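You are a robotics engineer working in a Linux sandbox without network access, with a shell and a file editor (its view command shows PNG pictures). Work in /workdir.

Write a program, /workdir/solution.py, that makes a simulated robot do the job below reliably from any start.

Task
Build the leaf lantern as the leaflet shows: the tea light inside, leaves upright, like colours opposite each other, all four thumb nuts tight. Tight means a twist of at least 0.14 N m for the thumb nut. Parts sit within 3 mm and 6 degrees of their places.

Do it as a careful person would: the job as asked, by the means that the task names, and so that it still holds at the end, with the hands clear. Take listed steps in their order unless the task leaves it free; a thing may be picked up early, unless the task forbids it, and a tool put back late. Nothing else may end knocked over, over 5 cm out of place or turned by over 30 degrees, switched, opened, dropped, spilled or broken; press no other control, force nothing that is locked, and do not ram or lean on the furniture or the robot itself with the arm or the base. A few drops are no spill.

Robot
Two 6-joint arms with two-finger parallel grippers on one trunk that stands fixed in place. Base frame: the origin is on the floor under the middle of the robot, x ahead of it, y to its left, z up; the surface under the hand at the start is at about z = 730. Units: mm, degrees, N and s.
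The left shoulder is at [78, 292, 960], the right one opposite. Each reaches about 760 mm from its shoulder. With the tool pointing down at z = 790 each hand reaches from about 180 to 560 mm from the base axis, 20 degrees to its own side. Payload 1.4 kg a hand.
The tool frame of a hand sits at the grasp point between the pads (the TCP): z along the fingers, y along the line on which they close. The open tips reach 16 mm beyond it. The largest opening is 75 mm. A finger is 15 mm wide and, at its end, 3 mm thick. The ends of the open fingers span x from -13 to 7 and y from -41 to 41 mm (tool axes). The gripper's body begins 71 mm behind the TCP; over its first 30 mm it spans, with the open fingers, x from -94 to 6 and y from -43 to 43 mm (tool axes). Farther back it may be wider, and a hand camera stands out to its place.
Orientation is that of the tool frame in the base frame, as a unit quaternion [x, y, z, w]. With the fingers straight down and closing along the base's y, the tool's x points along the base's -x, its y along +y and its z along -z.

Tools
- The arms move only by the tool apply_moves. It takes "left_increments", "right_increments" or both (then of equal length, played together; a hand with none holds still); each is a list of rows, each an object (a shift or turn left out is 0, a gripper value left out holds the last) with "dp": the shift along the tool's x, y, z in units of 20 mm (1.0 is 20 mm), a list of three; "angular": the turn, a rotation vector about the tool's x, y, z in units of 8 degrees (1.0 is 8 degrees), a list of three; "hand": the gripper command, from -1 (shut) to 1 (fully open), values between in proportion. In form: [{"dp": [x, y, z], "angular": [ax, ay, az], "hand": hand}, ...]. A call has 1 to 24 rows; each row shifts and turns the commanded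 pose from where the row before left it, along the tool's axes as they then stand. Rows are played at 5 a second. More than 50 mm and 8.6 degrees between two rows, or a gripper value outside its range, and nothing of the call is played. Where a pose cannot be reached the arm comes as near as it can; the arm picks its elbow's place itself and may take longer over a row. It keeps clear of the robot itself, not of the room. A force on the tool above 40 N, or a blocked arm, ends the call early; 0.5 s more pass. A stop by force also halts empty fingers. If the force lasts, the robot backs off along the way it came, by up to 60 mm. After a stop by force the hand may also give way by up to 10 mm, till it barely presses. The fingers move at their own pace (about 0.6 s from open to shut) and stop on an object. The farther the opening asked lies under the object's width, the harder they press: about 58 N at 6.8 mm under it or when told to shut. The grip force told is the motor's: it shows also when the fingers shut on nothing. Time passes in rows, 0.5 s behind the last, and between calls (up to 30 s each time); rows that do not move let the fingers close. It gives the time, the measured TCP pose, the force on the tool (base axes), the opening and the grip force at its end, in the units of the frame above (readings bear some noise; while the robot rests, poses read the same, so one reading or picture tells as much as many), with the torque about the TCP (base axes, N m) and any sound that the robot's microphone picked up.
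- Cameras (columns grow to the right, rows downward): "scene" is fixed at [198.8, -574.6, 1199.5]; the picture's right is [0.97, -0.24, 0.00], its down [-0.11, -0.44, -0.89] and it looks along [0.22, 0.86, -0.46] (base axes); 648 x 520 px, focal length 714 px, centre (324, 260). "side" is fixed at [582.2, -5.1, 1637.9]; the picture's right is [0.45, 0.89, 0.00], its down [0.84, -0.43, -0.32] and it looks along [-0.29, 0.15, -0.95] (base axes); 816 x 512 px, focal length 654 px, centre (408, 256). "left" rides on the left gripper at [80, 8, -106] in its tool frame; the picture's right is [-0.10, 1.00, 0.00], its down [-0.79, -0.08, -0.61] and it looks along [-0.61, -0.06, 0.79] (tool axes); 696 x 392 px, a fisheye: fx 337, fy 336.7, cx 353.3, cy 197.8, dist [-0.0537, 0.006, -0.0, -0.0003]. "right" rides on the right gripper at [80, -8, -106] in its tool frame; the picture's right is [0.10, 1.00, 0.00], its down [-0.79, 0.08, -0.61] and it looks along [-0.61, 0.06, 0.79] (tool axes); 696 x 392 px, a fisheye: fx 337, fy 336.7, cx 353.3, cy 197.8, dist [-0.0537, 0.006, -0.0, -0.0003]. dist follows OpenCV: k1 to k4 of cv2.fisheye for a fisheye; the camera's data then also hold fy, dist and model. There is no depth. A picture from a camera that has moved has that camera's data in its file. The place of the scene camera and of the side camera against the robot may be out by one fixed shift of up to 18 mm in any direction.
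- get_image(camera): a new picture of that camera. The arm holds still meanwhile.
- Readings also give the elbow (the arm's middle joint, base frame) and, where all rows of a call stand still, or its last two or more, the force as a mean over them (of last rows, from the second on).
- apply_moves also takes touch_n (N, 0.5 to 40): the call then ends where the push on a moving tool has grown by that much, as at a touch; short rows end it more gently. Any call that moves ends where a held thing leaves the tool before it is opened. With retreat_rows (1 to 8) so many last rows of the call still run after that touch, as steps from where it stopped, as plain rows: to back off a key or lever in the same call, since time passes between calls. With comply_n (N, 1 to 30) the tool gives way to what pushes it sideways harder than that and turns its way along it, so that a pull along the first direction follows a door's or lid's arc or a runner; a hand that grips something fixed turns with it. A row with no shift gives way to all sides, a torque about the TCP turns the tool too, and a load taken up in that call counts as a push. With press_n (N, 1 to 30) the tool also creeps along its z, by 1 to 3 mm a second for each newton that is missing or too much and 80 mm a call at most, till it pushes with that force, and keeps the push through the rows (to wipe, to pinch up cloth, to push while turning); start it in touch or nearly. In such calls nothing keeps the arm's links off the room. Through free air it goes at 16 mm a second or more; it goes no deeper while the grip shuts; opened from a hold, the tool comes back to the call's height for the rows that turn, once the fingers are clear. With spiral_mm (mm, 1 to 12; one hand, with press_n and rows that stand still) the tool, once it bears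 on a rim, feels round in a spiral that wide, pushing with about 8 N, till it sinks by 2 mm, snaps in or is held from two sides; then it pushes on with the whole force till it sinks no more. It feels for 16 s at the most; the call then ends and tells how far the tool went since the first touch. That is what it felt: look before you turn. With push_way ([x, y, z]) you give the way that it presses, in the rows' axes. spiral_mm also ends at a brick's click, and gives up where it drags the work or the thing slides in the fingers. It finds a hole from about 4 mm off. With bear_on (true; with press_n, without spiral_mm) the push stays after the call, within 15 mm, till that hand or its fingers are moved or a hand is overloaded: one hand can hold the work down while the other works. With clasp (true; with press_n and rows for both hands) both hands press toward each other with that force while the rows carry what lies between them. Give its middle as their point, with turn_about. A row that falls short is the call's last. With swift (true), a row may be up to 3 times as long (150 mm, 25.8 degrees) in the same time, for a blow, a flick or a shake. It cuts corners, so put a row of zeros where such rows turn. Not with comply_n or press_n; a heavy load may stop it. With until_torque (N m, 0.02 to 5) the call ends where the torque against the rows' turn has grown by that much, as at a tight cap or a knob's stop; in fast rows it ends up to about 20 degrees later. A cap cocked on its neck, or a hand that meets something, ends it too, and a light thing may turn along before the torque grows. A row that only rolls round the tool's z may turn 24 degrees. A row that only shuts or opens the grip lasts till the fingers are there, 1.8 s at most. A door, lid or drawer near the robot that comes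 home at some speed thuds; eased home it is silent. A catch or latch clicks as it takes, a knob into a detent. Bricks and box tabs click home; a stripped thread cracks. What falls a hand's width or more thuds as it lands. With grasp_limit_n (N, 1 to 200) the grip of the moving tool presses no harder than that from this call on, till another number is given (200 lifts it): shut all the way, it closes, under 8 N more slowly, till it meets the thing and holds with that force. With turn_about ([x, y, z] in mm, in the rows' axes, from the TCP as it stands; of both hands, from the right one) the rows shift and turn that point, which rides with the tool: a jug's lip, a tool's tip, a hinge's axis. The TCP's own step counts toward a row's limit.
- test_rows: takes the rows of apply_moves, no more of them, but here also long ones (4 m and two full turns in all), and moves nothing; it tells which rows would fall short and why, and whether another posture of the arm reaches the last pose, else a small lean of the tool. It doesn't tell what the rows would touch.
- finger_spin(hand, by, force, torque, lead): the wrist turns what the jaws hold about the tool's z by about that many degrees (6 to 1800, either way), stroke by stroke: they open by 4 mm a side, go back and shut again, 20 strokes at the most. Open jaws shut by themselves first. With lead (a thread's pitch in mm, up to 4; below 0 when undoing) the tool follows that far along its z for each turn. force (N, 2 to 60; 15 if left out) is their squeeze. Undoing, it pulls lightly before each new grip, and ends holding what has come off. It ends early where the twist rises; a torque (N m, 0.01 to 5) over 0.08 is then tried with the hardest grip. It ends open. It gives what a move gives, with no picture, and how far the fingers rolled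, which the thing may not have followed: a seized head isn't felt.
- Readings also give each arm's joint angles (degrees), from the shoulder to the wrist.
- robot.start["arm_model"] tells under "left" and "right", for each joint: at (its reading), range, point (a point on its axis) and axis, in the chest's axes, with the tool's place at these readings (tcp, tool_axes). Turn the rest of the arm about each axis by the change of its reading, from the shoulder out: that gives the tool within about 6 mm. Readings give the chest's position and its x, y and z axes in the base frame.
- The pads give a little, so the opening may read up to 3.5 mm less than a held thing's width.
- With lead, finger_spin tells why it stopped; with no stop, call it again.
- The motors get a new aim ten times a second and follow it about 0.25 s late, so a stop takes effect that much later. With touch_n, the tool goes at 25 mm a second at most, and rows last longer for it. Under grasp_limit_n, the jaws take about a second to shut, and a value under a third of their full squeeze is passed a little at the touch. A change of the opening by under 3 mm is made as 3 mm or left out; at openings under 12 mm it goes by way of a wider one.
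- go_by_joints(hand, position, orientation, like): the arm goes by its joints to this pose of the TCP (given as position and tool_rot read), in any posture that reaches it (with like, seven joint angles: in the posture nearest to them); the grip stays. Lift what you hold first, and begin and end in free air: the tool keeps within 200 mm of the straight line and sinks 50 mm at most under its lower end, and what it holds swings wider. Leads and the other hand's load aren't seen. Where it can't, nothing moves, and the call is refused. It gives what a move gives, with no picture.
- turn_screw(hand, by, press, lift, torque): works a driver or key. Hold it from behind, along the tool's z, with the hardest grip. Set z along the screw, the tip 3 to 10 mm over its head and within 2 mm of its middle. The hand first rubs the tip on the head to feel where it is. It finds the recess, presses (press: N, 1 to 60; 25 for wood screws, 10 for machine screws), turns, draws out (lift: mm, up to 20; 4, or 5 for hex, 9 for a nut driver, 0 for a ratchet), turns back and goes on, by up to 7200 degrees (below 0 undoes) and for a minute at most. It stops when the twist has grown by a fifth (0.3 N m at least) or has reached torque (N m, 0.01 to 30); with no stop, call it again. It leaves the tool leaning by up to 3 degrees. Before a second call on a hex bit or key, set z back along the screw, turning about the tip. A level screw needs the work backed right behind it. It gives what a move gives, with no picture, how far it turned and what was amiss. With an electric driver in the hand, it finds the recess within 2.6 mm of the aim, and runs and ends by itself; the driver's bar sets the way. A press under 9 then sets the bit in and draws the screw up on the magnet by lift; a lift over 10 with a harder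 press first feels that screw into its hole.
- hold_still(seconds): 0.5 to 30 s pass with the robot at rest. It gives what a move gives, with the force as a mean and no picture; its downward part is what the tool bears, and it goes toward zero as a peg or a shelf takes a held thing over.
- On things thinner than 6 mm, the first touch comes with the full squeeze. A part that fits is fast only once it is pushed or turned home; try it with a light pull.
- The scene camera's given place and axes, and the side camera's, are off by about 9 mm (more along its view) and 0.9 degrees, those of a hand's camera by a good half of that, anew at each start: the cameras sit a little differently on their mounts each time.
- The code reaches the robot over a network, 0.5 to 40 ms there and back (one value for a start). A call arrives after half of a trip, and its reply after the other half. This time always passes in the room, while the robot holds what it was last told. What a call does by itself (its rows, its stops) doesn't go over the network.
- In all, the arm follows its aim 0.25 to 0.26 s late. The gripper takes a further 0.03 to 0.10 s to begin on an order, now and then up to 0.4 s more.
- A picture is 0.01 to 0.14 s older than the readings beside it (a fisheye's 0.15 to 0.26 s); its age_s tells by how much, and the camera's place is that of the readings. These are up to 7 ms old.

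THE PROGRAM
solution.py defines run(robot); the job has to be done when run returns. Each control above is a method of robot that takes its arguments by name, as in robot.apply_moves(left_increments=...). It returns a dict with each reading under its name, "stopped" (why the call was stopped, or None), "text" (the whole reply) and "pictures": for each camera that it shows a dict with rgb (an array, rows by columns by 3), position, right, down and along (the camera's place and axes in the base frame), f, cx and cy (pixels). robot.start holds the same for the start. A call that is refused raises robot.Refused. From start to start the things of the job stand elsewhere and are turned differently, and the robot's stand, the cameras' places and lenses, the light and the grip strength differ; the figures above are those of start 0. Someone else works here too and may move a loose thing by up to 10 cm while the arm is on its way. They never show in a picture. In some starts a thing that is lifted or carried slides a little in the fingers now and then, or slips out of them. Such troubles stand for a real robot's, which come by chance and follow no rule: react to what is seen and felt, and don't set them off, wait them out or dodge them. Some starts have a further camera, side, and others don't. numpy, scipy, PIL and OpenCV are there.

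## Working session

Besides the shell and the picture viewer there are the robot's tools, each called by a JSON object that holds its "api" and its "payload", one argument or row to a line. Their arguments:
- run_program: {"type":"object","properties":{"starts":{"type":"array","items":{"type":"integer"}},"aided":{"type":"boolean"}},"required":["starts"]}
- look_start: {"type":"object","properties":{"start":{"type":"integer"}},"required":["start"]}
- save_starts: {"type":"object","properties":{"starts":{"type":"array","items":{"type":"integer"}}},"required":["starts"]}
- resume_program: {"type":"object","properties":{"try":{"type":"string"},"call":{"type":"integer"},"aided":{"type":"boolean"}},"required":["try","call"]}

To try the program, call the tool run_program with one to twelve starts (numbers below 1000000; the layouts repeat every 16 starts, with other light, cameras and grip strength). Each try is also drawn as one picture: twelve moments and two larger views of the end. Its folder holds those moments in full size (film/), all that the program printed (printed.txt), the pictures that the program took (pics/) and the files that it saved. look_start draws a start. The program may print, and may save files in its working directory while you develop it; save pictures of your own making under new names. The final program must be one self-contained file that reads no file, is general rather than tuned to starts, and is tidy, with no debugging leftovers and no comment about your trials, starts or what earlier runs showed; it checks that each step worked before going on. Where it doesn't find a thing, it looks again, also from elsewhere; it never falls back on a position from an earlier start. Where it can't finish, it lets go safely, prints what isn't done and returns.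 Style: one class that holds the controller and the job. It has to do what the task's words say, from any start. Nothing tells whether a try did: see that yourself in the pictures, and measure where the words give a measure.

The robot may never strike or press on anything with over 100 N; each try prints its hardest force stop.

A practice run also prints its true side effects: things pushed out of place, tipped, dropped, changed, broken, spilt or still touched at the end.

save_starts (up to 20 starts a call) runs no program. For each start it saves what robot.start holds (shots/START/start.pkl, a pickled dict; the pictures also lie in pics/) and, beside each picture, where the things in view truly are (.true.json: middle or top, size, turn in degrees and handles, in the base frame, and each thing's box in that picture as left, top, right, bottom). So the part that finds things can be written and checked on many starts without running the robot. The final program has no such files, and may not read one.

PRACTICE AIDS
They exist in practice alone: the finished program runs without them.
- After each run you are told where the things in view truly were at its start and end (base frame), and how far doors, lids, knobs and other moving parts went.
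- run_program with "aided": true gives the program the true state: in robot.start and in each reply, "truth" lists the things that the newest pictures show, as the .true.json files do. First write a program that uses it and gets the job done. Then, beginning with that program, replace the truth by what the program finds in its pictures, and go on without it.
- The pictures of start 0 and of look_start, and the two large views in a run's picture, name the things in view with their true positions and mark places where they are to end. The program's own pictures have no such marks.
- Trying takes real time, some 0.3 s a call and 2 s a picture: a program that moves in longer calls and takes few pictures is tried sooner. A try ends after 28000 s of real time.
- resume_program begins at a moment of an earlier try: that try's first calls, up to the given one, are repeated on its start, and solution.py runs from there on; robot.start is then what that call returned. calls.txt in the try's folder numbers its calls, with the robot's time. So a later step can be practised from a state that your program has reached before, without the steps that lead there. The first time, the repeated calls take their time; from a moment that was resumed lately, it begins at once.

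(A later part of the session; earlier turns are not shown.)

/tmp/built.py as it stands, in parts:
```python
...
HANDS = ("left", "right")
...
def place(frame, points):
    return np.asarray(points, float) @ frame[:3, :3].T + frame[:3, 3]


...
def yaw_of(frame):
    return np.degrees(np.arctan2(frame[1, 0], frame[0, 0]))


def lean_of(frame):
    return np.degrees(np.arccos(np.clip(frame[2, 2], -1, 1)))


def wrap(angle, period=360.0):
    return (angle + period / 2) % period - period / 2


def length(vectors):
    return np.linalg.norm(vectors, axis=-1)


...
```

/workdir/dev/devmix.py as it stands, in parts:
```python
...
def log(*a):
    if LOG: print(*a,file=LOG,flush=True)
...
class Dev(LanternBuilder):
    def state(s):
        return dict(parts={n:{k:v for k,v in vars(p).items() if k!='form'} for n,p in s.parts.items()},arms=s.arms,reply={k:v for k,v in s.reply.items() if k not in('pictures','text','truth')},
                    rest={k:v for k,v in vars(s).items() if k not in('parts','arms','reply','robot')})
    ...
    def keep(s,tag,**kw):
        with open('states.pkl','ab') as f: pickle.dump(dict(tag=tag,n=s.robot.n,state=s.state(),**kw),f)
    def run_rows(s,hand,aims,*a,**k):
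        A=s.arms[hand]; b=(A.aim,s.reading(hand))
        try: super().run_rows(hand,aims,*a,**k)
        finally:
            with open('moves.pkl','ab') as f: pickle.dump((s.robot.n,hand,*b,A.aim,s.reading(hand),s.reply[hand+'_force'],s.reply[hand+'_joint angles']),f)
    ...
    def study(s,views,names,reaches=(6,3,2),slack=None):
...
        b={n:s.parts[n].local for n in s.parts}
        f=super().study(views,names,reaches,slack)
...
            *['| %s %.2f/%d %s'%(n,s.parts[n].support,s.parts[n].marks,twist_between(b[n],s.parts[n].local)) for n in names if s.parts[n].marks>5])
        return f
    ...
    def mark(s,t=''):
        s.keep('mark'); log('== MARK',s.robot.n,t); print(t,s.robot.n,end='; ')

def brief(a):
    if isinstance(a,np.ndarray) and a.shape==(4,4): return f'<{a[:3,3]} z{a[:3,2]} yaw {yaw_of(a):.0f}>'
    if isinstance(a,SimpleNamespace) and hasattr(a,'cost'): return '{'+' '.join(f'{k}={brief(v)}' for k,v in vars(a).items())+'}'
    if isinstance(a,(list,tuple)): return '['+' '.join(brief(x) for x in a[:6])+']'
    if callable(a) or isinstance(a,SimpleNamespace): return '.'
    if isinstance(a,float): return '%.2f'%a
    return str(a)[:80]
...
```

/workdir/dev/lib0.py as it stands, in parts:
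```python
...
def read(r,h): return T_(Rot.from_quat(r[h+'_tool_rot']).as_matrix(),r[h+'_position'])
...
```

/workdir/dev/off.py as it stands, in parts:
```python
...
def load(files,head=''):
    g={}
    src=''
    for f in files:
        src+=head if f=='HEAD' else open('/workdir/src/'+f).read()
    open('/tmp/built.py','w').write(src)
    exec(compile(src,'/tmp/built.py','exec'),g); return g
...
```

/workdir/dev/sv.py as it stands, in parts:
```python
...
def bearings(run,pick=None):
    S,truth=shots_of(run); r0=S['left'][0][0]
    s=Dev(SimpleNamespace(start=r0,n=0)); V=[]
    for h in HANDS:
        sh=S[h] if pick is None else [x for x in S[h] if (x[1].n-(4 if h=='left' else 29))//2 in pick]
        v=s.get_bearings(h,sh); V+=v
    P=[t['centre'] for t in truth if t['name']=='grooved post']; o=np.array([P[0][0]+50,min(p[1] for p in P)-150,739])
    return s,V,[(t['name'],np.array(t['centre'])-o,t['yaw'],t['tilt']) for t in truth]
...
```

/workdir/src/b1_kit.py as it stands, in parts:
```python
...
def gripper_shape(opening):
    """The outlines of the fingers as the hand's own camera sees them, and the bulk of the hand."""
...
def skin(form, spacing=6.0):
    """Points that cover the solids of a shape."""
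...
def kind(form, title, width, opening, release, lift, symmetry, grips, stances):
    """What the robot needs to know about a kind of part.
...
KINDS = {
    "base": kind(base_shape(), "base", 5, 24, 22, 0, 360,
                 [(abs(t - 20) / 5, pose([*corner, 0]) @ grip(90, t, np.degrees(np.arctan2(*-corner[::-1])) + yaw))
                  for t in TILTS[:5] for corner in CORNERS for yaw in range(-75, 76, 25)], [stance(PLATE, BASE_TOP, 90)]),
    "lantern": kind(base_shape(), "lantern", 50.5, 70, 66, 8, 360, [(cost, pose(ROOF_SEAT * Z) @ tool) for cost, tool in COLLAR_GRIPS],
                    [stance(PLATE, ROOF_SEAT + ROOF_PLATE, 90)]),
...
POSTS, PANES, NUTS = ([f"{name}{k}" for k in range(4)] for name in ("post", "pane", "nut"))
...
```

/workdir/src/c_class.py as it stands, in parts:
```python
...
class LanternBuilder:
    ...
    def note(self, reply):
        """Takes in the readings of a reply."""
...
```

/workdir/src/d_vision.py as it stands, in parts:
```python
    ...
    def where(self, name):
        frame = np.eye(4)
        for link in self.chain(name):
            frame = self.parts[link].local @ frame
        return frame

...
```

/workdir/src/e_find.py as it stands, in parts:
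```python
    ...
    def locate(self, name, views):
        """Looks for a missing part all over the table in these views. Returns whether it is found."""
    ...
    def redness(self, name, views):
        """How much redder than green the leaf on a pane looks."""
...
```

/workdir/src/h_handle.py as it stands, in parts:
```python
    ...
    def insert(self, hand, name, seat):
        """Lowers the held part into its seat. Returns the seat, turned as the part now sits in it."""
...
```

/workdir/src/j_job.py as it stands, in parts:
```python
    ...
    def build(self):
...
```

```bash
cd /workdir; cat src/h_handle.py src/i_nuts.py src/j_job.py src/z_run.py
```

```text
    # ------------------------------------------------------------------------ taking and putting

    def stand_by(self, hand, work):
        """Sets the hand to watch the lantern, if there is a place for it clear of the other one's work."""
        goal, self.arms[hand].watching = self.lookout(hand, work), False
        if goal is not None:
            if length(twist_between(goal, self.where(hand))) > 12:
                self.travel(hand, goal, 75)
            self.arms[hand].watching = True

    def watch(self, hand, name, reaches=(6, 3, 2), give=1.0):
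        """A look at the part and at the lantern. Returns whether the part is seen where it is thought to be."""
        part, base = self.parts[name], self.parts["base"]
        near = length((self.where(name) - self.where("base"))[:2, 3]) < 120
        views = [self.snap(other) for other in ([hand, OTHER[hand]] if near and self.arms[OTHER[hand]].watching else [hand])]
        names = list(dict.fromkeys([name, *self.family("base")]))
        self.study(views, names, reaches, {name: give * np.array(part.slack)})
        share, marks = self.agreement("base")
        if share < 0.6 and marks > 60 and not base.parent:
            guesses = [nudged(base.local, [*shift, 0, 0, yaw]) for yaw in (0, -6, 6) for shift in [(0, 0, 0), *(7 * circle(4))]]
            found = self.candidates([self.freeze(copy(view)) for view in views], self.lantern_stance(), base.local[:3, 3], 120, 120)
            guesses += [upright([*frame[:2, 3], base.local[2, 3]], yaw_of(base.local) + wrap(yaw_of(frame) - yaw_of(base.local), 90))
                        for _, frame in found[:4]]
            self.regain(views, "base", guesses)
            self.study(views, names)
        if part.parent in HANDS and self.agreement(name)[0] < 0.6:
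            down = inverse(self.where(hand))[:3, :3] @ -Z
            self.regain(views, name, [pose(PAD + drop * down, turn(angle * Y)) @ pose(-PAD) @ part.local
                                      for drop in (0, 4, 8, 13) for angle in (0, -7, 7, -15, 15)])
            self.study(views, names)
        return self.agreement(name)[0] > 0.45

    def lantern_stance(self):
        return KINDS["lantern" if "roof" in self.family("base") else "base"].stances[0]

    def steer(self, hand, goal, within=0.7):
        """Short moves until the readings put the hand at the goal. Returns whether any was needed."""
        for count in range(4):
            error = twist_between(goal, self.where(hand))
            if length(error[:3] * np.sqrt(1 - 0.85 * goal[2, :3] ** 2)) < within and length(error[3:]) < 1.2 * within:
                break
            self.correct(hand, goal, 0.8 if length(error) < 4 else 1.0)
        return count > 0

    def close_on(self, hand, name):
        kind = self.parts[name].kind
        self.set_opening(hand, 0)
        if abs(self.width(hand) - kind.width) > min(3, 0.6 * kind.width):
            self.set_opening(hand, kind.opening)
            raise self.Trouble(f"the fingers did not close on the {kind.title}")

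    def pick(self, hand, name, grip):
        """Grips the part where it is seen, and lifts it."""
        part, arm = self.parts[name], self.arms[hand]
        self.make_room(hand, [self.where(name) @ grip])
        self.travel(hand, shifted(self.where(name) @ grip, 45 * Z), part.kind.opening)
        for height, give, reaches in ((45, 3, (12, 6, 3, 2)), (20, 1, (6, 3, 2))):
            if height < 45:
                self.correct(hand, shifted(self.where(name) @ grip, height * Z))
            if not self.watch(hand, name, reaches, give):
                self.lose(name, "is not where it was")
        self.correct(hand, self.where(name) @ grip, pace=12)
        self.watch(hand, name)
        self.steer(hand, self.where(name) @ grip, 1.0)
        self.close_on(hand, name)
        part.rest = None
        self.watch(hand, name)
        self.attach(name, hand)
        part.slack, arm.load, arm.held_width = IN_GRIP, name, self.width(hand)
        if part.kind.lift:
            self.go(hand, shifted(self.where(hand), part.kind.lift * Z), pace=15)
            self.watch(hand, name, give=2)

    def offset(self, name, seat):
        return twist_between(self.seat_pose(seat), self.where(name))

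    def over(self, name, seat, shift):
        """Pose of the hand that has its part so far from the seat."""
        return self.seat_pose(seat) @ pose(shift) @ inverse(self.parts[name].local)

    def line_up(self, hand, name, seat, shift, within=0.7):
        """Brings the held part there by sight."""
        for attempt in range(4):
            if not self.steer(hand, self.over(name, seat, shift), within) and attempt:
                break
            self.watch(hand, name)

    def insert(self, hand, name, seat):
        """Lowers the held part into its seat. Returns the seat, turned as the part now sits in it."""
        part = self.parts[name]
        strain, spin = self.best_turn(hand, name, inverse(part.local), seat, self.skylines(name), part.kind.release)
        seat = copy(seat)
        seat.frame = seat.frame @ spin
        work = [self.over(name, seat, height * Z) for height in (0, seat.hover)]
        self.make_room(hand, work)
        self.travel(hand, work[1])
        if seat.parent and not self.arms[OTHER[hand]].watching:
            self.stand_by(OTHER[hand], work)
        self.watch(hand, name, (10, 6, 3, 2), 2)
        for trial in [(0, 0, 0), (0, 0, 0), *(0.8 * circle(5))]:
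            self.line_up(hand, name, seat, trial + (seat.entry + 3) * Z, 0.7 if seat.parent else 2)
            push = self.offset(name, seat)[2] - max(seat.entry - 6, -2)
            self.run_rows(hand, [shifted(self.arms[hand].aim, -push * Z)], pace=3)
            self.watch(hand, name)
            if self.offset(name, seat)[2] < max(seat.entry - 3, 1.7):
                break
            self.go(hand, self.over(name, seat, (seat.entry + 5) * Z))
        else:
            raise self.Trouble(f"the {part.kind.title} does not go in")
        for height in (80, 45, 18, 6, -2):
            if height < seat.entry - 8:
                self.correct(hand, self.over(name, seat, height * Z), pace=8 if height > 0 else 3)
                self.watch(hand, name)
        return seat

    def let_go(self, hand, name, seat):
        """Opens the fingers, sees where the part stays, and draws the hand out."""
        part, self.arms[hand].load = self.parts[name], None
        self.set_opening(hand, part.kind.release)
        self.attach(name, seat.parent)
        if seat.parent:
            part.slack, part.rest = SEATED, seat.frame
        else:
            part.slack = TIPPED if name == "base" else FLAT
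            part.local = upright([*part.local[:2, 3], seat.frame[2, 3]], yaw_of(part.local))
        self.watch(hand, name)
        self.back_off(hand)

    def back_off(self, hand):
        """Raises the hand until it is clear of everything, or as far as it reaches."""
        here, bulk, skyline = self.where(hand), self.bulk(hand, self.width(hand)), self.skyline(10, floor=28)
        for height in range(0, 160, 5):
            if self.headroom(bulk, [shifted(here, height * Z)], skyline) > 10 or self.reach(hand, [shifted(here, (height + 5) * Z)]) < 2:
                break
        if height:
            self.go(hand, shifted(here, height * Z), pace=20)

    def set_aside(self, name, onward=None):
        plan, spot = self.plan_aside(name, onward)
        self.pick(plan.hand, name, plan.grip)
        self.let_go(plan.hand, name, self.insert(plan.hand, name, spot))

    def fetch(self, names, seat):
        """Takes whichever of these parts goes best to the seat; by way of a free spot where no grip suits both ends."""
        for hand, arm in self.arms.items():
            if arm.load:
                return hand, arm.load
        for name in list(self.missing):
            self.search(name)
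        for _ in range(2):
            best = SimpleNamespace(cost=np.inf, hand=None)
            for name in names:
                best = min(best, self.plan(name, seat, best.cost), key=lambda plan: plan.cost)
            if best.hand:
                work = [shifted(best.goal, share * seat.hover * Z) for share in (0, 0.5, 1)]
                self.stand_by(OTHER[best.hand], work + [shifted(self.where(best.name) @ best.grip, height * Z) for height in (0, 60)])
                self.pick(best.hand, best.name, best.grip)
                return best.hand, best.name
            self.set_aside(min(names, key=lambda name: self.ease(name, self.where(name), self.skylines(name))), seat)
        raise self.Trouble(f"no hand can take the {self.parts[names[0]].kind.title} to its place")

    def shift_base(self, site):
        """Slides the bare base by a rod, or carries the closed lantern by its collar just clear of the board, to the site."""
        base, target = self.parts["base"], seat(site, hover=30, parent=None)
        hand = base.parent
        if not hand:
            plan = self.plan("base", target)
            if not plan.hand:
                raise self.Trouble(f"no hand can move the {base.kind.title}")
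            hand = plan.hand
            self.make_room(hand, [self.where("base") @ plan.grip, plan.goal])
            self.pick(hand, "base", plan.grip)
        start = upright([*self.where("base")[:2, 3], 0], yaw_of(self.where("base")))
        count = int(length(twist_between(start, site)) / 40) + 1
        for step in range(count):
            frame = shifted(between(start, site, (step + 1) / count), base.kind.lift * Z)
            self.correct(hand, frame @ inverse(base.local), pace=8, swing=3)
            self.watch(hand, "base")
        if base.kind.lift:
            self.line_up(hand, "base", target, 4 * Z, 0.9)
            self.run_rows(hand, [shifted(self.arms[hand].aim, -9 * Z)], pace=3)
        self.let_go(hand, "base", target)

    # ------------------------------------------------------------------------ turning the nuts

    def rod_axis(self, name, height=None):
        """A frame on the rod that bears the nut, square with the base, at the nut's foot or at that height."""
        x, y, z = self.parts[name].local[:3, 3]
        return self.where("base") @ pose([50 * np.sign(x), 50 * np.sign(y), z if height is None else height])

    def round_rod(self, hand, axis, grip, first, last, step, lead=0.0):
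        """Aims that take the hand round the rod from the first yaw to the last."""
        yaws = np.linspace(first, last, int(abs(last - first) / step) + 2)
        return [self.reading_for(hand, axis @ upright(lead * (yaw - first) / 360 * Z, yaw) @ grip) for yaw in yaws]

    def stroke(self, hand, axis, grip, first, last, step, press, torque):
        """Turns the gripped nut, bearing down so that the lantern stays put. Returns whether its twist ended the stroke."""
        aims = self.round_rod(hand, axis, grip, first, last, step, PITCH)
        pressed = [shifted(aim, -press * Z) for aim in aims]
        return self.run_rows(hand, pressed + aims[-1:], rest=0, swing=step + 0.4, until_torque=torque, swift=step > 8)

    def start_nut(self, hand, name, seat):
        """Gives the nut that has just been set on its rod a first turn, and leaves it there."""
        part, grip = self.parts[name], inverse(self.parts[name].local)
        self.stroke(hand, self.seat_pose(seat), grip, 0, -seat.sweep, 7.5, 3, 0.15)
        self.arms[hand].load = None
        self.set_opening(hand, part.kind.release)
        part.parent, part.local, part.slack = "base", seat.frame, ON_ROD
        self.watch(hand, name)
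        self.back_off(hand)

    def tighten(self, name):
        """Runs a nut down its rod, stroke by stroke, and twists it tight."""
        part = self.parts[name]
        hand, grip, first, last = self.plan_stroke(name)

        def axis():
            return self.rod_axis(name, max(part.local[2, 3], NUT_DOWN + 1.5))
        self.make_room(hand, [axis() @ upright([0, 0, 0], yaw) @ grip for yaw in np.linspace(first, last, 7)])
        self.travel(hand, axis() @ upright(25 * Z, first) @ grip, part.kind.release)
        self.arms[OTHER[hand]].watching, snug = False, False
        for _ in range(int(10 * 360 / (first - last)) + 3):
            if not self.watch(hand, name, (8, 4, 2)):
                raise self.Trouble("the thumb nut is not seen on its rod")
            if length(twist_between(axis() @ upright([0, 0, 0], first) @ grip, self.where(hand))[:3]) > 6:
                self.correct(hand, axis() @ upright([0, 0, 0], first) @ grip, pace=12)
                self.watch(hand, name)
            self.steer(hand, axis() @ upright([0, 0, 0], first) @ grip, 1.2)
            self.close_on(hand, name)
            before, left = self.where("base"), part.local[2, 3] - NUT_DOWN
            if snug:
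                stopped = self.stroke(hand, axis(), grip, first, max(last, first - 30), 2, 9, 0.25)
            else:
                stopped = self.stroke(hand, axis(), grip, first, last, 12 if left > 1.5 else 8, 5, 0.15)
            self.set_opening(hand, part.kind.release)
            if stopped or snug:
                self.watch(hand, name, (8, 4, 2))
                turned = twist_between(before, self.where("base"))[5] < -4
                if snug and (stopped or turned):
                    self.tight.add(name)
                    part.rest = part.local = pose([*part.local[:2, 3], NUT_DOWN])
                    self.back_off(hand)
                    return
                snug = part.local[2, 3] - NUT_DOWN < 1.2
            middle = (first + last) / 2
            now = middle + wrap(yaw_of(inverse(axis()) @ self.where(hand) @ inverse(grip)) - middle)
            self.run_rows(hand, self.round_rod(hand, axis(), grip, now, first, 16), swing=17, swift=True)
        raise self.Trouble("the thumb nut does not come tight")

    # ------------------------------------------------------------------------ the job

    def attempt(self, step, *arguments):
        """Does a step; after any trouble, frees the hands from the work and begins the step anew."""
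        for tries_left in range(5, -1, -1):
            try:
                return step(*arguments)
            except self.Trouble:
                if not tries_left:
                    raise
                self.recover()

    def recover(self):
        for hand, arm in self.arms.items():
            if not arm.load and self.width(hand) < 10:
                self.set_opening(hand, 22)
            if arm.load != "base":
                self.back_off(hand)

    def waiting(self, names):
        """Those of the parts that are not yet built in."""
        return [name for name in names if name not in self.family("base")]

    def install(self, names, seat):
        """Builds one of these parts in at the seat."""
        hand, name = self.fetch(self.waiting(names), seat)
        seat = self.insert(hand, name, seat)
        if name in NUTS:
            self.start_nut(hand, name, seat)
        else:
            self.let_go(hand, name, seat)
        return name

    def clear_site(self):
        """Moves what lies in the way of the base, or would be too close beside the lantern to be taken."""
        for name in list(self.missing):
            self.search(name)
        moving = length(self.site - self.where("base")).max() > 15
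        for name in self.loose():
            if moving and self.in_lane([name], self.site) or self.ease(name, self.where(name), self.surroundings(name, self.site)) > 14:
                self.set_aside(name)

    def bring_to(self, site):
        error = twist_between(site, self.where("base"))
        if self.parts["base"].parent or length(error[:2]) > 2 or abs(error[5]) > 3:
            self.shift_base(site)

    def build(self):
        self.survey()
        self.site = self.choose_site()
        if "light" in self.parts and self.plan("light", LIGHT_SEAT, 15).hand:
            self.attempt(self.install, ["light"], LIGHT_SEAT)
        self.attempt(self.clear_site)
        self.attempt(self.bring_to, self.site)
        if self.waiting(["light"]):
            self.attempt(self.install, ["light"], LIGHT_SEAT)
        for place_for_post in POST_SEATS:
            self.attempt(self.install, POSTS, place_for_post)
        first = self.attempt(self.install, PANES, PANE_SEATS[0])
        alike = [name for name in PANES if (name in self.red) == (first in self.red)]
        for place_for_pane in PANE_SEATS[1:3]:
            self.attempt(self.install, [name for name in PANES if name not in alike], place_for_pane)
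        self.attempt(self.install, alike, PANE_SEATS[3])
        self.attempt(self.install, ["roof"], ROOF_PLACE)
        for place_for_nut in NUT_SEATS:
            self.attempt(self.tighten, self.attempt(self.install, NUTS, place_for_nut))
        self.parts["base"].kind = KINDS["lantern"]
        self.attempt(self.bring_to, pose(MAT))
        self.attempt(self.install, ["dome"], DOME_SEAT)
        for hand in HANDS:
            self.park(hand)


def run(robot):
    LanternBuilder(robot).build()
```

```bash
cd /workdir; cat dev/devmix.py dev/mk.sh dev/lg.sh dev/rp.py dev/sv.py dev/xlib.py dev/x7.py
```

```text
# ======== dev only
import pickle, time
np.set_printoptions(suppress=True,linewidth=220,precision=2)
LOG=open('log.txt','a') if __name__!='off' else None
def log(*a):
    if LOG: print(*a,file=LOG,flush=True)
class Spy:
    def __init__(s,robot): s._r=robot; s.n=0; s.start=robot.start; s.Refused=robot.Refused; s.truth=robot.start.get('truth')
    def __getattr__(s,k):
        f=getattr(s._r,k)
        def g(**kw):
            r=f(**kw); s.n+=1
            if r.get('truth'): s.truth=r['truth']
            if k!='get_image':
                h='left' if ('left_increments' in kw or kw.get('hand')=='left') else 'right'
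                o={a:b for a,b in kw.items() if 'increments' not in a}
                log(f'  #{s.n}',k,h,len(kw.get(h+'_increments',[])),o,'t',r.get('clock'),'w',r.get(h+'_grip_width'),'F',r.get(h+'_force'),'T',r.get(h+'_torque'),(r.get('stopped') or '')[:260],{a:b for a,b in r.items() if a not in s.start and 'mean' not in a and 'allow' not in a and a!='truth' and 'stopped' not in a } or '')
            return r
        return g
class Dev(LanternBuilder):
    def state(s):
        return dict(parts={n:{k:v for k,v in vars(p).items() if k!='form'} for n,p in s.parts.items()},arms=s.arms,reply={k:v for k,v in s.reply.items() if k not in('pictures','text','truth')},
                    rest={k:v for k,v in vars(s).items() if k not in('parts','arms','reply','robot')})
    def restore(s,st):
        forms=dict(boar=board_shape,base=base_shape,post=post_shape,pane=pane_shape,roof=roof_shape,nut=nut_shape,ligh=light_shape,dome=dome_shape)
        forms['room']=room_shape; forms['plat']=platform_shape
        s.arms=st['arms']; s.reply=st['reply']; s.parts={}; vars(s).update(st['rest'])
        for n,p in st['parts'].items():
            s.parts[n]=SimpleNamespace(**p,form=gripper_shape(s.arms[n].opening) if n in HANDS else forms[n[:4].rstrip('0123')]())
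    def keep(s,tag,**kw):
        with open('states.pkl','ab') as f: pickle.dump(dict(tag=tag,n=s.robot.n,state=s.state(),**kw),f)
    def run_rows(s,hand,aims,*a,**k):
        A=s.arms[hand]; b=(A.aim,s.reading(hand))
        try: super().run_rows(hand,aims,*a,**k)
        finally:
            with open('moves.pkl','ab') as f: pickle.dump((s.robot.n,hand,*b,A.aim,s.reading(hand),s.reply[hand+'_force'],s.reply[hand+'_joint angles']),f)
    def snap(s,hand):
        v=super().snap(hand); v.n=s.robot.n; return v
    def study(s,views,names,reaches=(6,3,2),slack=None):
        if LOG: s.keep('study',views=[(v.hand,v.n,{k:x for k,x in v.lens.items() if k!='rgb'},getattr(v,'eye',None),None if v.hand else np.packbits(v.inside)) for v in views],names=names,reaches=reaches,slack=slack)
        b={n:s.parts[n].local for n in s.parts}
        f=super().study(views,names,reaches,slack)
        log('   look',[(v.hand,v.n) for v in views],'board %.2f'%s.parts['board'].support,*[f'{v.hand} {twist_between(b[v.hand],s.parts[v.hand].local)}' for v in views if v.hand],
            *['| %s %.2f/%d %s'%(n,s.parts[n].support,s.parts[n].marks,twist_between(b[n],s.parts[n].local)) for n in names if s.parts[n].marks>5])
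        return f
    def resume(s,run,n):
        f=open(f'/workdir/runs/{run}/states.pkl','rb')
        while True:
            d=pickle.load(f)
            if d['tag']=='mark' and d['n']==n: break
        s.restore(d['state']); s.robot.n=n
        for a in s.arms.values(): vars(a).setdefault('watching',False)
        pass; s.note(s.robot.start)
    def mark(s,t=''):
        s.keep('mark'); log('== MARK',s.robot.n,t); print(t,s.robot.n,end='; ')

def brief(a):
    if isinstance(a,np.ndarray) and a.shape==(4,4): return f'<{a[:3,3]} z{a[:3,2]} yaw {yaw_of(a):.0f}>'
    if isinstance(a,SimpleNamespace) and hasattr(a,'cost'): return '{'+' '.join(f'{k}={brief(v)}' for k,v in vars(a).items())+'}'
    if isinstance(a,(list,tuple)): return '['+' '.join(brief(x) for x in a[:6])+']'
    if callable(a) or isinstance(a,SimpleNamespace): return '.'
    if isinstance(a,float): return '%.2f'%a
    return str(a)[:80]
def trace(name,pre=True,post=False):
    f=getattr(LanternBuilder,name,None)
    if f is None: return
    def g(s,*a,**k):
        if pre: log('>>',name,*map(brief,a),*[f'{x}={brief(y)}' for x,y in k.items()])
        t=time.time(); r=f(s,*a,**k)
        if post: log('<<',name,*([] if pre else [x for x in a if isinstance(x,str)]),brief(r),'%.1fs'%(time.time()-t))
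        return r
    setattr(Dev,name,g)
for n in 'pick insert let_go line_up lose put screw_on install search move_base recover'.split(): trace(n)
for n in 'plan offset lookout'.split(): trace(n,False,True)
def guarded(fn):
    def run(robot):
        s=Dev(Spy(robot)); t=time.time()
        try: fn(s)
        except Exception as e:
            import traceback; log(traceback.format_exc()); print('EXC',s.robot.n,repr(e)[:200])
        print('%.0f s real, %.0f cpu'%(time.time()-t,time.process_time()))
    return run
#!/bin/sh
# usage: mk.sh [dev experiment file]   (no argument: clean build)
cd /workdir
if [ -n "$1" ]; then cat $(ls src/[a-y]*.py | sort) dev/devmix.py "$@" > solution.py; else cat $(ls src/*.py | sort) > solution.py; fi
python -m py_compile solution.py
#!/bin/sh
# lg.sh RUN FROM TO : compact log between call numbers
awk -v a=$2 -v b=$3 '/^  #/{n=substr($1,2)+0} n>=a&&n<=b' /workdir/runs/$1*/log.txt | sed -E 's/apply_moves //; s/ \{\} / /; s/\[ +/[/g; s/ +/ /g; s/-?0\. /0 /g; s/-?0\.\]/0]/g; s/ T \[[^]]*\]//' | cut -c1-${4:-230}
"""replay looks: rp.py RUN OUT n[,zoom[,name]] ..."""
from off import *
import types
def build():
    src=''.join(open(f).read() for f in sorted(glob.glob('/workdir/src/[a-y]*.py')))+open('/workdir/dev/devmix.py').read()
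    open('/tmp/built.py','w').write(src); g={'__name__':'off'}; exec(compile(src,'/tmp/built.py','exec'),g); return g
G=build(); globals().update({k:v for k,v in G.items() if k[0]!='_' and k not in('log',)})
def rundir(run): return sorted(glob.glob(f'/workdir/runs/{run}*'))[-1]
def entries(run):
    f=open(rundir(run)+'/states.pkl','rb')
    while True:
        try: yield pickle.load(f)
        except (EOFError,pickle.UnpicklingError): return
def picfile(run,n):
    R=rundir(run); calls=[int(l.split()[0]) for l in open(R+'/calls.txt') if 'get_image' in l]
    pics=sorted([f for f in glob.glob(R+'/pics/*.png') if not os.path.basename(f).startswith('000_')],key=lambda f:int(os.path.basename(f).split('_')[0]))
    return dict(zip(calls[::-1],pics[::-1]))[n]
def revive(run,d):
    s=Dev.__new__(Dev); s.restore(d['state']); views=[]
    for h,n,lens,*x in d.get('views',[]):
        v=s.develop(h,dict(lens,rgb=cv2.imread(picfile(run,n))[:,:,::-1])); v.n=n; views.append(v)
        if not h: v.eye=x[0]; v.inside=np.unpackbits(x[1])[:v.inside.size].reshape(v.inside.shape)>0
    return s,views
def crop(s,v,found,names,k,centre=None,size=(700,440),gam=.6):
    im=draw(G,s,v,found,names,k,gam)
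    if centre is None: return im
    u=(project(v.lens,place(inverse(s.eye(v)),centre))+.5)*k
    return cv2.getRectSubPix(im,size,(float(u[0]),float(u[1])))
if __name__=='__main__':
    run=sys.argv[1]; ims=[]; E={}
    for d in entries(run):
        for v in d.get('views',[]):
            if v[0]: E[v[1]]=d
    for a in sys.argv[3:]:
        a=a.split(','); n=min(k for k in E if k>=int(a[0])); d=E[n]; s,views=revive(run,d)
        f=s.study(views,d['names'],d['reaches'],d['slack']); v=[v for v in views if v.n==n][0]
        k=float(a[1]) if len(a)>1 else 1
        c=place(s.where(a[2]),[0,0,float(a[3]) if len(a)>3 else 10]) if len(a)>2 else None
        im=crop(s,v,f if k>1.5 else None,[] if len(a)>4 else ['board']+d['names'],k,c)
        if c is None: im=cv2.resize(im,(700,440)) if k==1 else im
        cv2.putText(im,str(n),(5,25),0,.8,(0,0,255),2); ims.append(im)
    cv2.imwrite(sys.argv[2],grid(ims,2 if ims[0].shape[1]<800 else 1))
"""offline survey replay"""
from rp import *
import json
def shots_of(run):
    out={h:[] for h in HANDS}; seen=set()
    for d in entries(run):
        if d['tag']=='views': truth=d['truth']; continue
        for h,n,lens,*x in d.get('views',[]):
            if n not in seen:
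                seen.add(n); v=Dev.develop(h,dict(lens,rgb=cv2.imread(picfile(run,n))[:,:,::-1])); v.n=n; out[h].append((d['state']['reply'],v))
    return out,truth
def bearings(run,pick=None):
    S,truth=shots_of(run); r0=S['left'][0][0]
    s=Dev(SimpleNamespace(start=r0,n=0)); V=[]
    for h in HANDS:
        sh=S[h] if pick is None else [x for x in S[h] if (x[1].n-(4 if h=='left' else 29))//2 in pick]
        v=s.get_bearings(h,sh); V+=v
    P=[t['centre'] for t in truth if t['name']=='grooved post']; o=np.array([P[0][0]+50,min(p[1] for p in P)-150,739])
    return s,V,[(t['name'],np.array(t['centre'])-o,t['yaw'],t['tilt']) for t in truth]
if __name__=='__main__':
    for run in sys.argv[1:]:
        t=time.time(); s,V,T=bearings(run); out=[]
        for v in V:
            s.add('z',shape([]),np.eye(4)); s.fit([v],{'z':(np.eye(4),np.eye(6))},['board','base'],(2,)); out.append('%d:%.2f'%(v.n,s.parts['board'].support))
        print(run,'%.0fs'%(time.time()-t),*out)
        pickle.dump((s.state(),V,T),open(f'/tmp/{run}.pkl','wb'))

PARK={'left':pointing([270,420,960]),'right':pointing([270,-420,960])}
def survey(s):
    for h in HANDS: s.run_rows(h,[PARK[h]],75)
    for h in HANDS:
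        sg=SIDE[h]; shots=[]
        for T in (pointing([310,sg*150,950],-sg*10,12),pointing([340,sg*110,930],-sg*35,20),pointing([350,sg*30,940],sg*5,8)):
            s.run_rows(h,[T]); shots.append((s.reply,s.snap(h)))
        log('cal',s.calibrate_camera(h,[v for _,v in shots]))
        for r,v in shots:
            s.note(r)
            if 'board' not in s.parts:
                sc,B=s.spot_board(v); log('board',sc,B[:3,3],yaw_of(B)); s.move_origin(B); s.lay_out_kit()
            log('lock',s.lock_on(v),s.arms[h].offsets,twist_between(np.eye(4),inverse(s.arms[h].stand)))
        for T in (pointing([20,sg*70,190],-sg*85,15),pointing([-10,sg*20,170],-sg*45,10),pointing([-20,0,190],sg*20,20)):
            if s.reach(h,[T])>5: s.go(h,T); s.look([h],['base'],(10,6,3,2))
        s.run_rows(h,[PARK[h]])
def from_truth(s):
    s.add('platform',platform_shape(),s.arms['right'].stand)
    tr=s.robot.start['truth']; P=[t['centre'] for t in tr if t['name']=='grooved post']
    o=np.array([P[0][0]+50,min(p[1] for p in P)-150,739]); k=0; s.origin=o
    for t in tr:
        p=np.r_[(t['centre']-o)[:2],0]
        if t['name']=='thumb nut': s.add(f'nut{k}',nut_shape(),upright(p),slack=FLAT*[1,1,1,1,1,.01]); k+=1
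        for n,m,f in(('battery tea light','light',light_shape),('lantern dome','dome',dome_shape)):
            if t['name']==n: s.add(m,f(),upright(p),slack=FLAT*[1,1,1,1,1,.01])
        if t['name']=='lantern roof': s.add('roof',roof_shape(),upright(p,t['yaw']),slack=FLAT)

def lose(s,name): s.attach(name,None)
LanternBuilder.lose=lose
SIDES=[((50,0),90),((0,50),0),((0,-50),0),((-50,0),90)]
SEATS={'light':upright([0,0,12]),'roof':upright([0,0,111]),'dome':upright([0,0,111+ROOF_HEIGHT-DOME_PLUG])}
for k,c in enumerate((1,2,0,3)): SEATS[f'post{k}']=upright([*CORNERS[c],SEAT])
for k in range(4): SEATS[f'pane{k}']=upright([*SIDES[k][0],SEAT],SIDES[k][1])
def do(s,name):
    k=kind_of(name); hover=120 if name=='light' else k.entry+10
    P=s.plan(name,s.where('base')@SEATS[name],hover)
    if P is None: return print('noplan',name,end='; ')
    seat=lambda: s.where('base')@SEATS[name]@P.turn
    work=[seat()@pose(z*Z)@P.grip for z in(0,hover/2,hover)]; o=OTHER[P.hand]
    s.arms[o].watching=False; s.stand_by(o,work+[shifted(s.where(name)@P.grip,z*Z) for z in(0,60)]); s.pick(P.hand,name,P.grip)
    s.insert(P.hand,name,seat,hover); s.offset(name,seat()); s.let_go(P.hand,name,'base'); s.offset(name,seat()); s.parts[name].rest=SEATS[name]@P.turn; s.mark(name)

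@guarded
def run(s):
    V=[]
    for h in HANDS: s.run_rows(h,[pointing([290,420*SIDE[h],970])],75)
    for h in HANDS:
        v=s.get_bearings(h); V+=v; log('bearings',len(v))
        for hh,g in s.vantages():
            if hh==h:
                log('reach',s.reach(h,[g]))
                try: V.append(s.view_from(h,g))
                except s.Trouble as e: print('T',e)
        s.park(h)
    s.keep('views',views=[(v.hand,v.n,{k:x for k,x in v.lens.items() if k!='rgb'},v.eye,np.packbits(v.inside)) for v in V],truth=s.robot.start['truth'])
    print(len(V))
```

View /workdir/start0/pics/000_side.png

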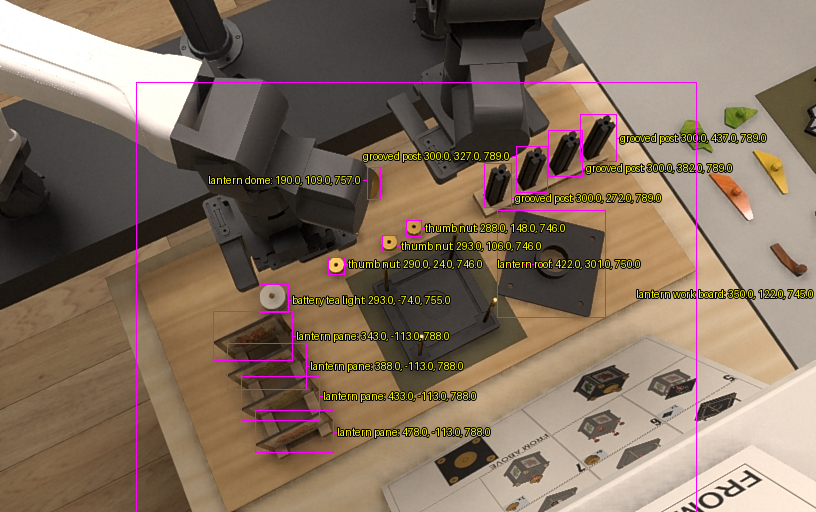

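```bash
cd /workdir; cat dev/off.py; python -c "
import json;d=json.load(open('shots/0/pics/000_side.true.json'));print(type(d));
for t in (d if isinstance(d,list) else d['things']): print(t)" | cut -c1-260; ls runs
```

```text
"""offline harness: builds the class from src and replays logs"""
import sys,pickle,glob,time,os
import numpy as np,cv2
np.set_printoptions(suppress=True,linewidth=200,precision=2)
def load(files,head=''):
    g={}
    src=''
    for f in files:
        src+=head if f=='HEAD' else open('/workdir/src/'+f).read()
    open('/tmp/built.py','w').write(src)
    exec(compile(src,'/tmp/built.py','exec'),g); return g
def draw(G,s,view,found=None,names=None,k=2,gam=.7):
    im=cv2.resize((255*(view.rgb[:,:,::-1]/255)**gam).astype(np.uint8),None,fx=k,fy=k,interpolation=cv2.INTER_CUBIC)
    def dot(u,c,r=10): cv2.circle(im,tuple(int(a) for a in ((u+.5)*k-.5)*16),r,c,-1,cv2.LINE_AA,4)
    for n in names or []:
        F=s.where(n); P=G['place'](F,G['outline'](s.parts[n].form,G['place'](G['inverse'](F),s.eye(view)[:3,3]))[0])
        px,sh=s.in_sight(view,P)
        for u in px[sh]: dot(u,(0,0,255))
    for m in found or []:
        if m.view is view:
            for u in m.pixels[m.weight>0]: dot(u,(0,255,0),7)
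    return im
def grid(ims,n=2):
    ims=list(ims)
    while len(ims)%n: ims.append(ims[0]*0)
    return np.vstack([np.hstack(ims[i:i+n]) for i in range(0,len(ims),n)])
<class 'dict'>
{'name': 'battery tea light', 'centre': [293.0, -74.0, 755.0], 'size': [37.0, 37.0, 33.0], 'yaw': 100.0, 'tilt': 0, 'foot_top_z': [739.0, 772.0], 'box': [259, 284, 288, 312]}
{'name': 'grooved post', 'centre': [300.0, 437.0, 789.0], 'size': [20.0, 20.0, 100.0], 'yaw': -90.0, 'tilt': 0, 'foot_top_z': [739.0, 839.0], 'box': [580, 114, 616, 161]}
{'name': 'lantern pane', 'centre': [343.0, -113.0, 788.0], 'size': [86.0, 3.0, 98.0], 'yaw': -90.0, 'tilt': 2, 'foot_top_z': [739.0, 837.0], 'box': [213, 311, 292, 360]}
{'name': 'grooved post', 'centre': [300.0, 382.0, 789.0], 'size': [20.0, 20.0, 100.0], 'yaw': -90.0, 'tilt': 0, 'foot_top_z': [739.0, 839.0], 'box': [548, 130, 582, 176]}
{'name': 'lantern pane', 'centre': [433.0, -113.0, 788.0], 'size': [86.0, 3.0, 98.0], 'yaw': -90.0, 'tilt': 2, 'foot_top_z': [739.0, 837.0], 'box': [241, 376, 319, 420]}
{'name': 'grooved post', 'centre': [300.0, 327.0, 789.0], 'size': [20.0, 20.0, 100.0], 'yaw': -90.0, 'tilt': 0, 'foot_top_z': [739.0, 839.0], 'box': [516, 146, 547, 192]}
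{'name': 'lantern pane', 'centre': [478.0, -113.0, 788.0], 'size': [86.0, 3.0, 98.0], 'yaw': -90.0, 'tilt': 2, 'foot_top_z': [739.0, 837.0], 'box': [255, 410, 333, 452]}
{'name': 'grooved post', 'centre': [300.0, 272.0, 789.0], 'size': [20.0, 20.0, 100.0], 'yaw': -90.0, 'tilt': 0, 'foot_top_z': [739.0, 839.0], 'box': [484, 163, 511, 207]}
{'name': 'lantern pane', 'centre': [388.0, -113.0, 788.0], 'size': [86.0, 3.0, 98.0], 'yaw': -90.0, 'tilt': 2, 'foot_top_z': [739.0, 837.0], 'box': [227, 343, 306, 389]}
{'name': 'lantern roof', 'centre': [422.0, 301.0, 750.0], 'size': [132.0, 132.0, 21.0], 'yaw': 138.0, 'tilt': 0, 'foot_top_z': [739.0, 761.0], 'box': [497, 210, 605, 317]}
{'name': 'lantern dome', 'centre': [190.0, 109.0, 757.0], 'size': [58.0, 58.0, 37.0], 'yaw': 77.0, 'tilt': 0, 'foot_top_z': [739.0, 776.0], 'box': [367, 167, 380, 199]}
{'name': 'thumb nut', 'centre': [251.0, 66.0, 746.0], 'size': [22.0, 22.0, 14.0], 'yaw': -65.0, 'tilt': 0, 'foot_top_z': [739.0, 753.0]}
{'name': 'thumb nut', 'centre': [290.0, 24.0, 746.0], 'size': [22.0, 22.0, 14.0], 'yaw': 5.0, 'tilt': 0, 'foot_top_z': [739.0, 753.0], 'box': [328, 257, 344, 274]}
{'name': 'thumb nut', 'centre': [288.0, 148.0, 746.0], 'size': [22.0, 22.0, 14.0], 'yaw': 158.0, 'tilt': 0, 'foot_top_z': [739.0, 753.0], 'box': [406, 220, 421, 236]}
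{'name': 'thumb nut', 'centre': [293.0, 106.0, 746.0], 'size': [22.0, 22.0, 14.0], 'yaw': -101.0, 'tilt': 0, 'foot_top_z': [739.0, 753.0], 'box': [382, 235, 397, 251]}
{'name': 'lantern work board', 'centre': [350.0, 122.0, 745.0], 'size': [720.0, 350.0, 31.0], 'yaw': -90.0, 'tilt': 0, 'foot_top_z': [730.0, 761.0], 'box': [136, 82, 696, 512]}
002_start0
003_start0
004_start14
004_start3
004_start6
004_start9
005_start6
006_start6
007_start6
008_start14
009_start14
010_start11
011_start22
011_start30
011_start6
012_start30
012_start6
013_start30
013_start6
014_start30
014_start6
015_start30
016_start30
017_start30
018_start30
019_start101
019_start105
019_start106
019_start108
019_start96
019_start98
```

```bash
cd /workdir; python - <<'EOF'
s=open('dev/devmix.py').read()
a=s.index("    def state(s):"); b=s.index("    def keep(s")
s=s[:a]+'''    def state(s):
        def pk(parts): return {n:dict({k:v for k,v in vars(p).items() if k not in('form','kind')},kind=next((k for k in KINDS if KINDS[k] is p.kind),None)) for n,p in parts.items()}
        return dict(parts=pk(s.parts),missing=pk(s.missing),arms=s.arms,reply={k:v for k,v in s.reply.items() if k not in('pictures','text','truth')},
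                    rest={k:v for k,v in vars(s).items() if k not in('parts','arms','reply','robot','missing')})
    def restore(s,st):
        forms=dict(boar=board_shape,room=room_shape,plat=platform_shape)
        s.arms=st['arms']; s.reply=st['reply']; vars(s).update(st['rest'])
        def un(parts):
            out={}
            for n,p in parts.items():
                if n=='z': continue
                k=KINDS.get(p.get('kind') or n.rstrip('0123'))
                out[n]=SimpleNamespace(**dict(p,kind=k),form=gripper_shape(s.arms[n].opening) if n in HANDS else k.form if k else forms[n[:4]]())
            return out
        s.parts=un(st['parts']); s.missing=un(st.get('missing',{}))
'''+s[b:]
s=s.replace("""        try: super().run_rows(hand,aims,*a,**k)""","""        try: return super().run_rows(hand,aims,*a,**k)""")
s=s.replace("""        for a in s.arms.values(): vars(a).setdefault('watching',False)
        pass; s.note(s.robot.start)""","""        s.note(s.robot.start)""")
s=s.replace("""    def mark(s,t=''):
        s.keep('mark'); log('== MARK',s.robot.n,t); print(t,s.robot.n,end='; ')
""","""    def mark(s,t=''):
        s.keep('mark'); log('== MARK',s.robot.n,t,'t=%.0f'%s.reply['clock']); print(t,s.robot.n,end='; ')
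    def attempt(s,step,*a):
        def g(*a):
            try: return step(*a)
            except s.Trouble as e: log('!! TROUBLE',s.robot.n,e); print('[!%d %s]'%(s.robot.n,str(e)[:70]),end=' '); raise
        r=super().attempt(g,*a); s.mark(r if isinstance(r,str) else getattr(step,'__name__','')[:5]); return r
    def survey(s):
        super().survey(); log('missing',list(s.missing),'red',s.red,*[f'{n} {brief(s.where(n))};' for n in s.parts]); s.mark('survey')
""")
s=s.replace("""    setattr(Dev,name,g)
""","""    g.__name__=name; setattr(Dev,name,g)
""")
s=s.replace("'pick insert let_go line_up lose put screw_on install search move_base recover'","'pick insert let_go line_up lose install search shift_base set_aside fetch tighten stroke start_nut recover clear_site travel back_off'")
s=s.replace("'plan offset lookout'","'plan offset lookout locate choose_site plan_aside plan_stroke regain'")
s=s.replace("""    if callable(a) or""","""    if isinstance(a,SimpleNamespace) and hasattr(a,'entry'): return 'seat'+brief(a.frame)
    if callable(a) or""")
open('dev/devmix.py','w').write(s)
open('dev/x8.py','w').write('''
@guarded
def run(s):
    s.build()
''')
EOF
sh dev/mk.sh dev/x8.py && cat > /tmp/t1.py <<'EOF'
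import sys; sys.path.insert(0,'/workdir/dev')
from sv import *
for run in sys.argv[1:]:
    t=time.time(); s,V,T=bearings(run,range(7)); print(run,len(V),'%.0fs'%(time.time()-t))
    t=time.time()
    for n in list(s.missing):
        ok=s.locate(n,V)
        if ok:
            F=s.where(n); c=place(F,s.parts[n].kind.skin.min(0)/2+s.parts[n].kind.skin.max(0)/2)
            tt=min(T,key=lambda e:length(e[1]-c)); print('  ',n,tt[0][-6:],c-tt[1],'lean %.0f/%d'%(lean_of(F),tt[3]),'sup %.2f'%s.parts[n].support, 'yaw %.1f'%wrap(yaw_of(F)-tt[2],90) if n=='roof' else '')
        else: print('  ',n,'MISSING')
    s.study(V,["base",*POSTS,*PANES]); print('  red',[round(s.redness(n,V),2) for n in PANES],'%.0fs'%(time.time()-t))
    s.red=set(sorted(PANES,key=lambda n:s.redness(n,V))[2:])
    pickle.dump((s.state(),V,T),open(f'/tmp/{run}.pkl','wb'))
EOF
cd dev; (python /tmp/t1.py 019_start96 019_start98 019_start101 > /tmp/o1 2>&1 &  python /tmp/t1.py 019_start105 019_start106 019_start108 >/tmp/o2 2>&1; wait); cat /tmp/o1 /tmp/o2
```

```text
019_start96 12 14s
   roof n roof [ 0.08  0.15 -0.04] lean 1/0 sup 0.28 yaw 0.3
   dome n dome [ 0.18 -0.36 -0.58] lean 1/0 sup 0.87 
   light  light [-0.16 -0.13  0.5 ] lean 0/0 sup 0.44 
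   nut0 mb nut [ 0.1  -0.24  0.04] lean 0/0 sup 0.93 
   nut1 mb nut [ 0.03 -0.02  0.04] lean 0/0 sup 0.62 
   nut2 mb nut [ 0.07 -0.13  0.04] lean 0/0 sup 0.35 
   nut3 mb nut [ 0.04 -0.16  0.04] lean 0/0 sup 0.66 
  red [np.float64(0.22), np.float64(0.03), np.float64(0.01), np.float64(0.29)] 8s
019_start98 12 15s
   roof n roof [0.09 0.02 0.36] lean 0/0 sup 0.44 yaw 0.0
   dome n dome [-0.25 -0.15 -0.  ] lean 0/0 sup 0.47 
   light  light [-0.11 -0.17  0.5 ] lean 0/0 sup 0.46 
   nut0 mb nut [-0.61  0.05 -0.63] lean 5/6 sup 0.94 
   nut1 mb nut [-0.09  0.1   0.05] lean 0/0 sup 0.89 
   nut2 mb nut [-0.12  0.06  0.05] lean 0/0 sup 0.39 
   nut3 mb nut [-0.03 -0.46 -0.23] lean 10/9 sup 0.54 
  red [np.float64(0.28), np.float64(-0.0), np.float64(-0.03), np.float64(0.23)] 8s
019_start101 12 16s
   roof n roof [0.95 0.3  0.13] lean 0/0 sup 0.44 yaw -0.6
   dome n dome [-0.17  0.14 -0.52] lean 1/0 sup 0.43 
   light  light [-0.41 -0.03  0.48] lean 1/0 sup 0.60 
   nut0 mb nut [-0.23  0.04  0.04] lean 0/0 sup 0.96 
   nut1 mb nut [-0.13  0.03  0.05] lean 0/0 sup 0.67 
   nut2 mb nut [-0.09 -0.31 -0.19] lean 10/10 sup 0.55 
   nut3 mb nut [-0.25  0.07  0.05] lean 0/0 sup 0.48 
  red [np.float64(0.28), np.float64(-0.05), np.float64(-0.05), np.float64(0.24)] 10s
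019_start105 12 15s
   roof n roof [-0.23 -0.07  0.89] lean 0/0 sup 0.38 yaw 0.3
   dome n dome [-0.14  0.34 -0.  ] lean 0/0 sup 0.48 
   light  light [-0.08  0.04  0.5 ] lean 0/0 sup 0.40 
   nut0 mb nut [-0.23  0.07  0.04] lean 0/0 sup 0.92 
   nut1 mb nut [-0.05  0.11  0.05] lean 0/0 sup 0.38 
   nut2 mb nut [-0.03 -0.    0.05] lean 0/0 sup 0.45 
   nut3 mb nut [-0.1   0.08  0.05] lean 0/0 sup 0.42 
  red [np.float64(0.23), np.float64(-0.0), np.float64(-0.04), np.float64(0.24)] 8s
019_start106 12 13s
   roof n roof [0.24 0.01 0.38] lean 0/0 sup 0.47 yaw -0.0
   dome n dome [-0.16 -0.51 -0.  ] lean 0/0 sup 0.56 
   light  light [0.2  0.72 0.2 ] lean 23/24 sup 0.46 
   nut0 mb nut [-0.1   0.07 -0.3 ] lean 6/7 sup 0.96 
   nut1 mb nut [-0.12  0.2   0.05] lean 0/0 sup 0.42 
   nut2 mb nut [-0.19  0.03  0.  ] lean 1/0 sup 0.53 
   nut3 mb nut [-0.15  0.25  0.05] lean 0/0 sup 0.49 
  red [np.float64(0.26), np.float64(-0.02), np.float64(-0.05), np.float64(0.2)] 8s
019_start108 11 15s
   roof n roof [0.57 0.22 0.29] lean 0/0 sup 0.53 yaw 0.3
   dome n dome [-0.33  0.26  0.  ] lean 0/0 sup 0.42 
   light  light [-0.06 -0.12  0.3 ] lean 25/27 sup 0.51 
   nut0 mb nut [-0.08 -0.09 -0.56] lean 5/6 sup 0.97 
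   nut1 mb nut [-0.23 -0.08  0.05] lean 0/0 sup 0.47 
   nut2 mb nut [-0.29 -0.06  0.05] lean 0/0 sup 0.48 
   nut3 mb nut [-0.28 -0.14  0.05] lean 0/0 sup 0.63 
  red [np.float64(0.27), np.float64(-0.04), np.float64(-0.06), np.float64(0.23)] 9s
```

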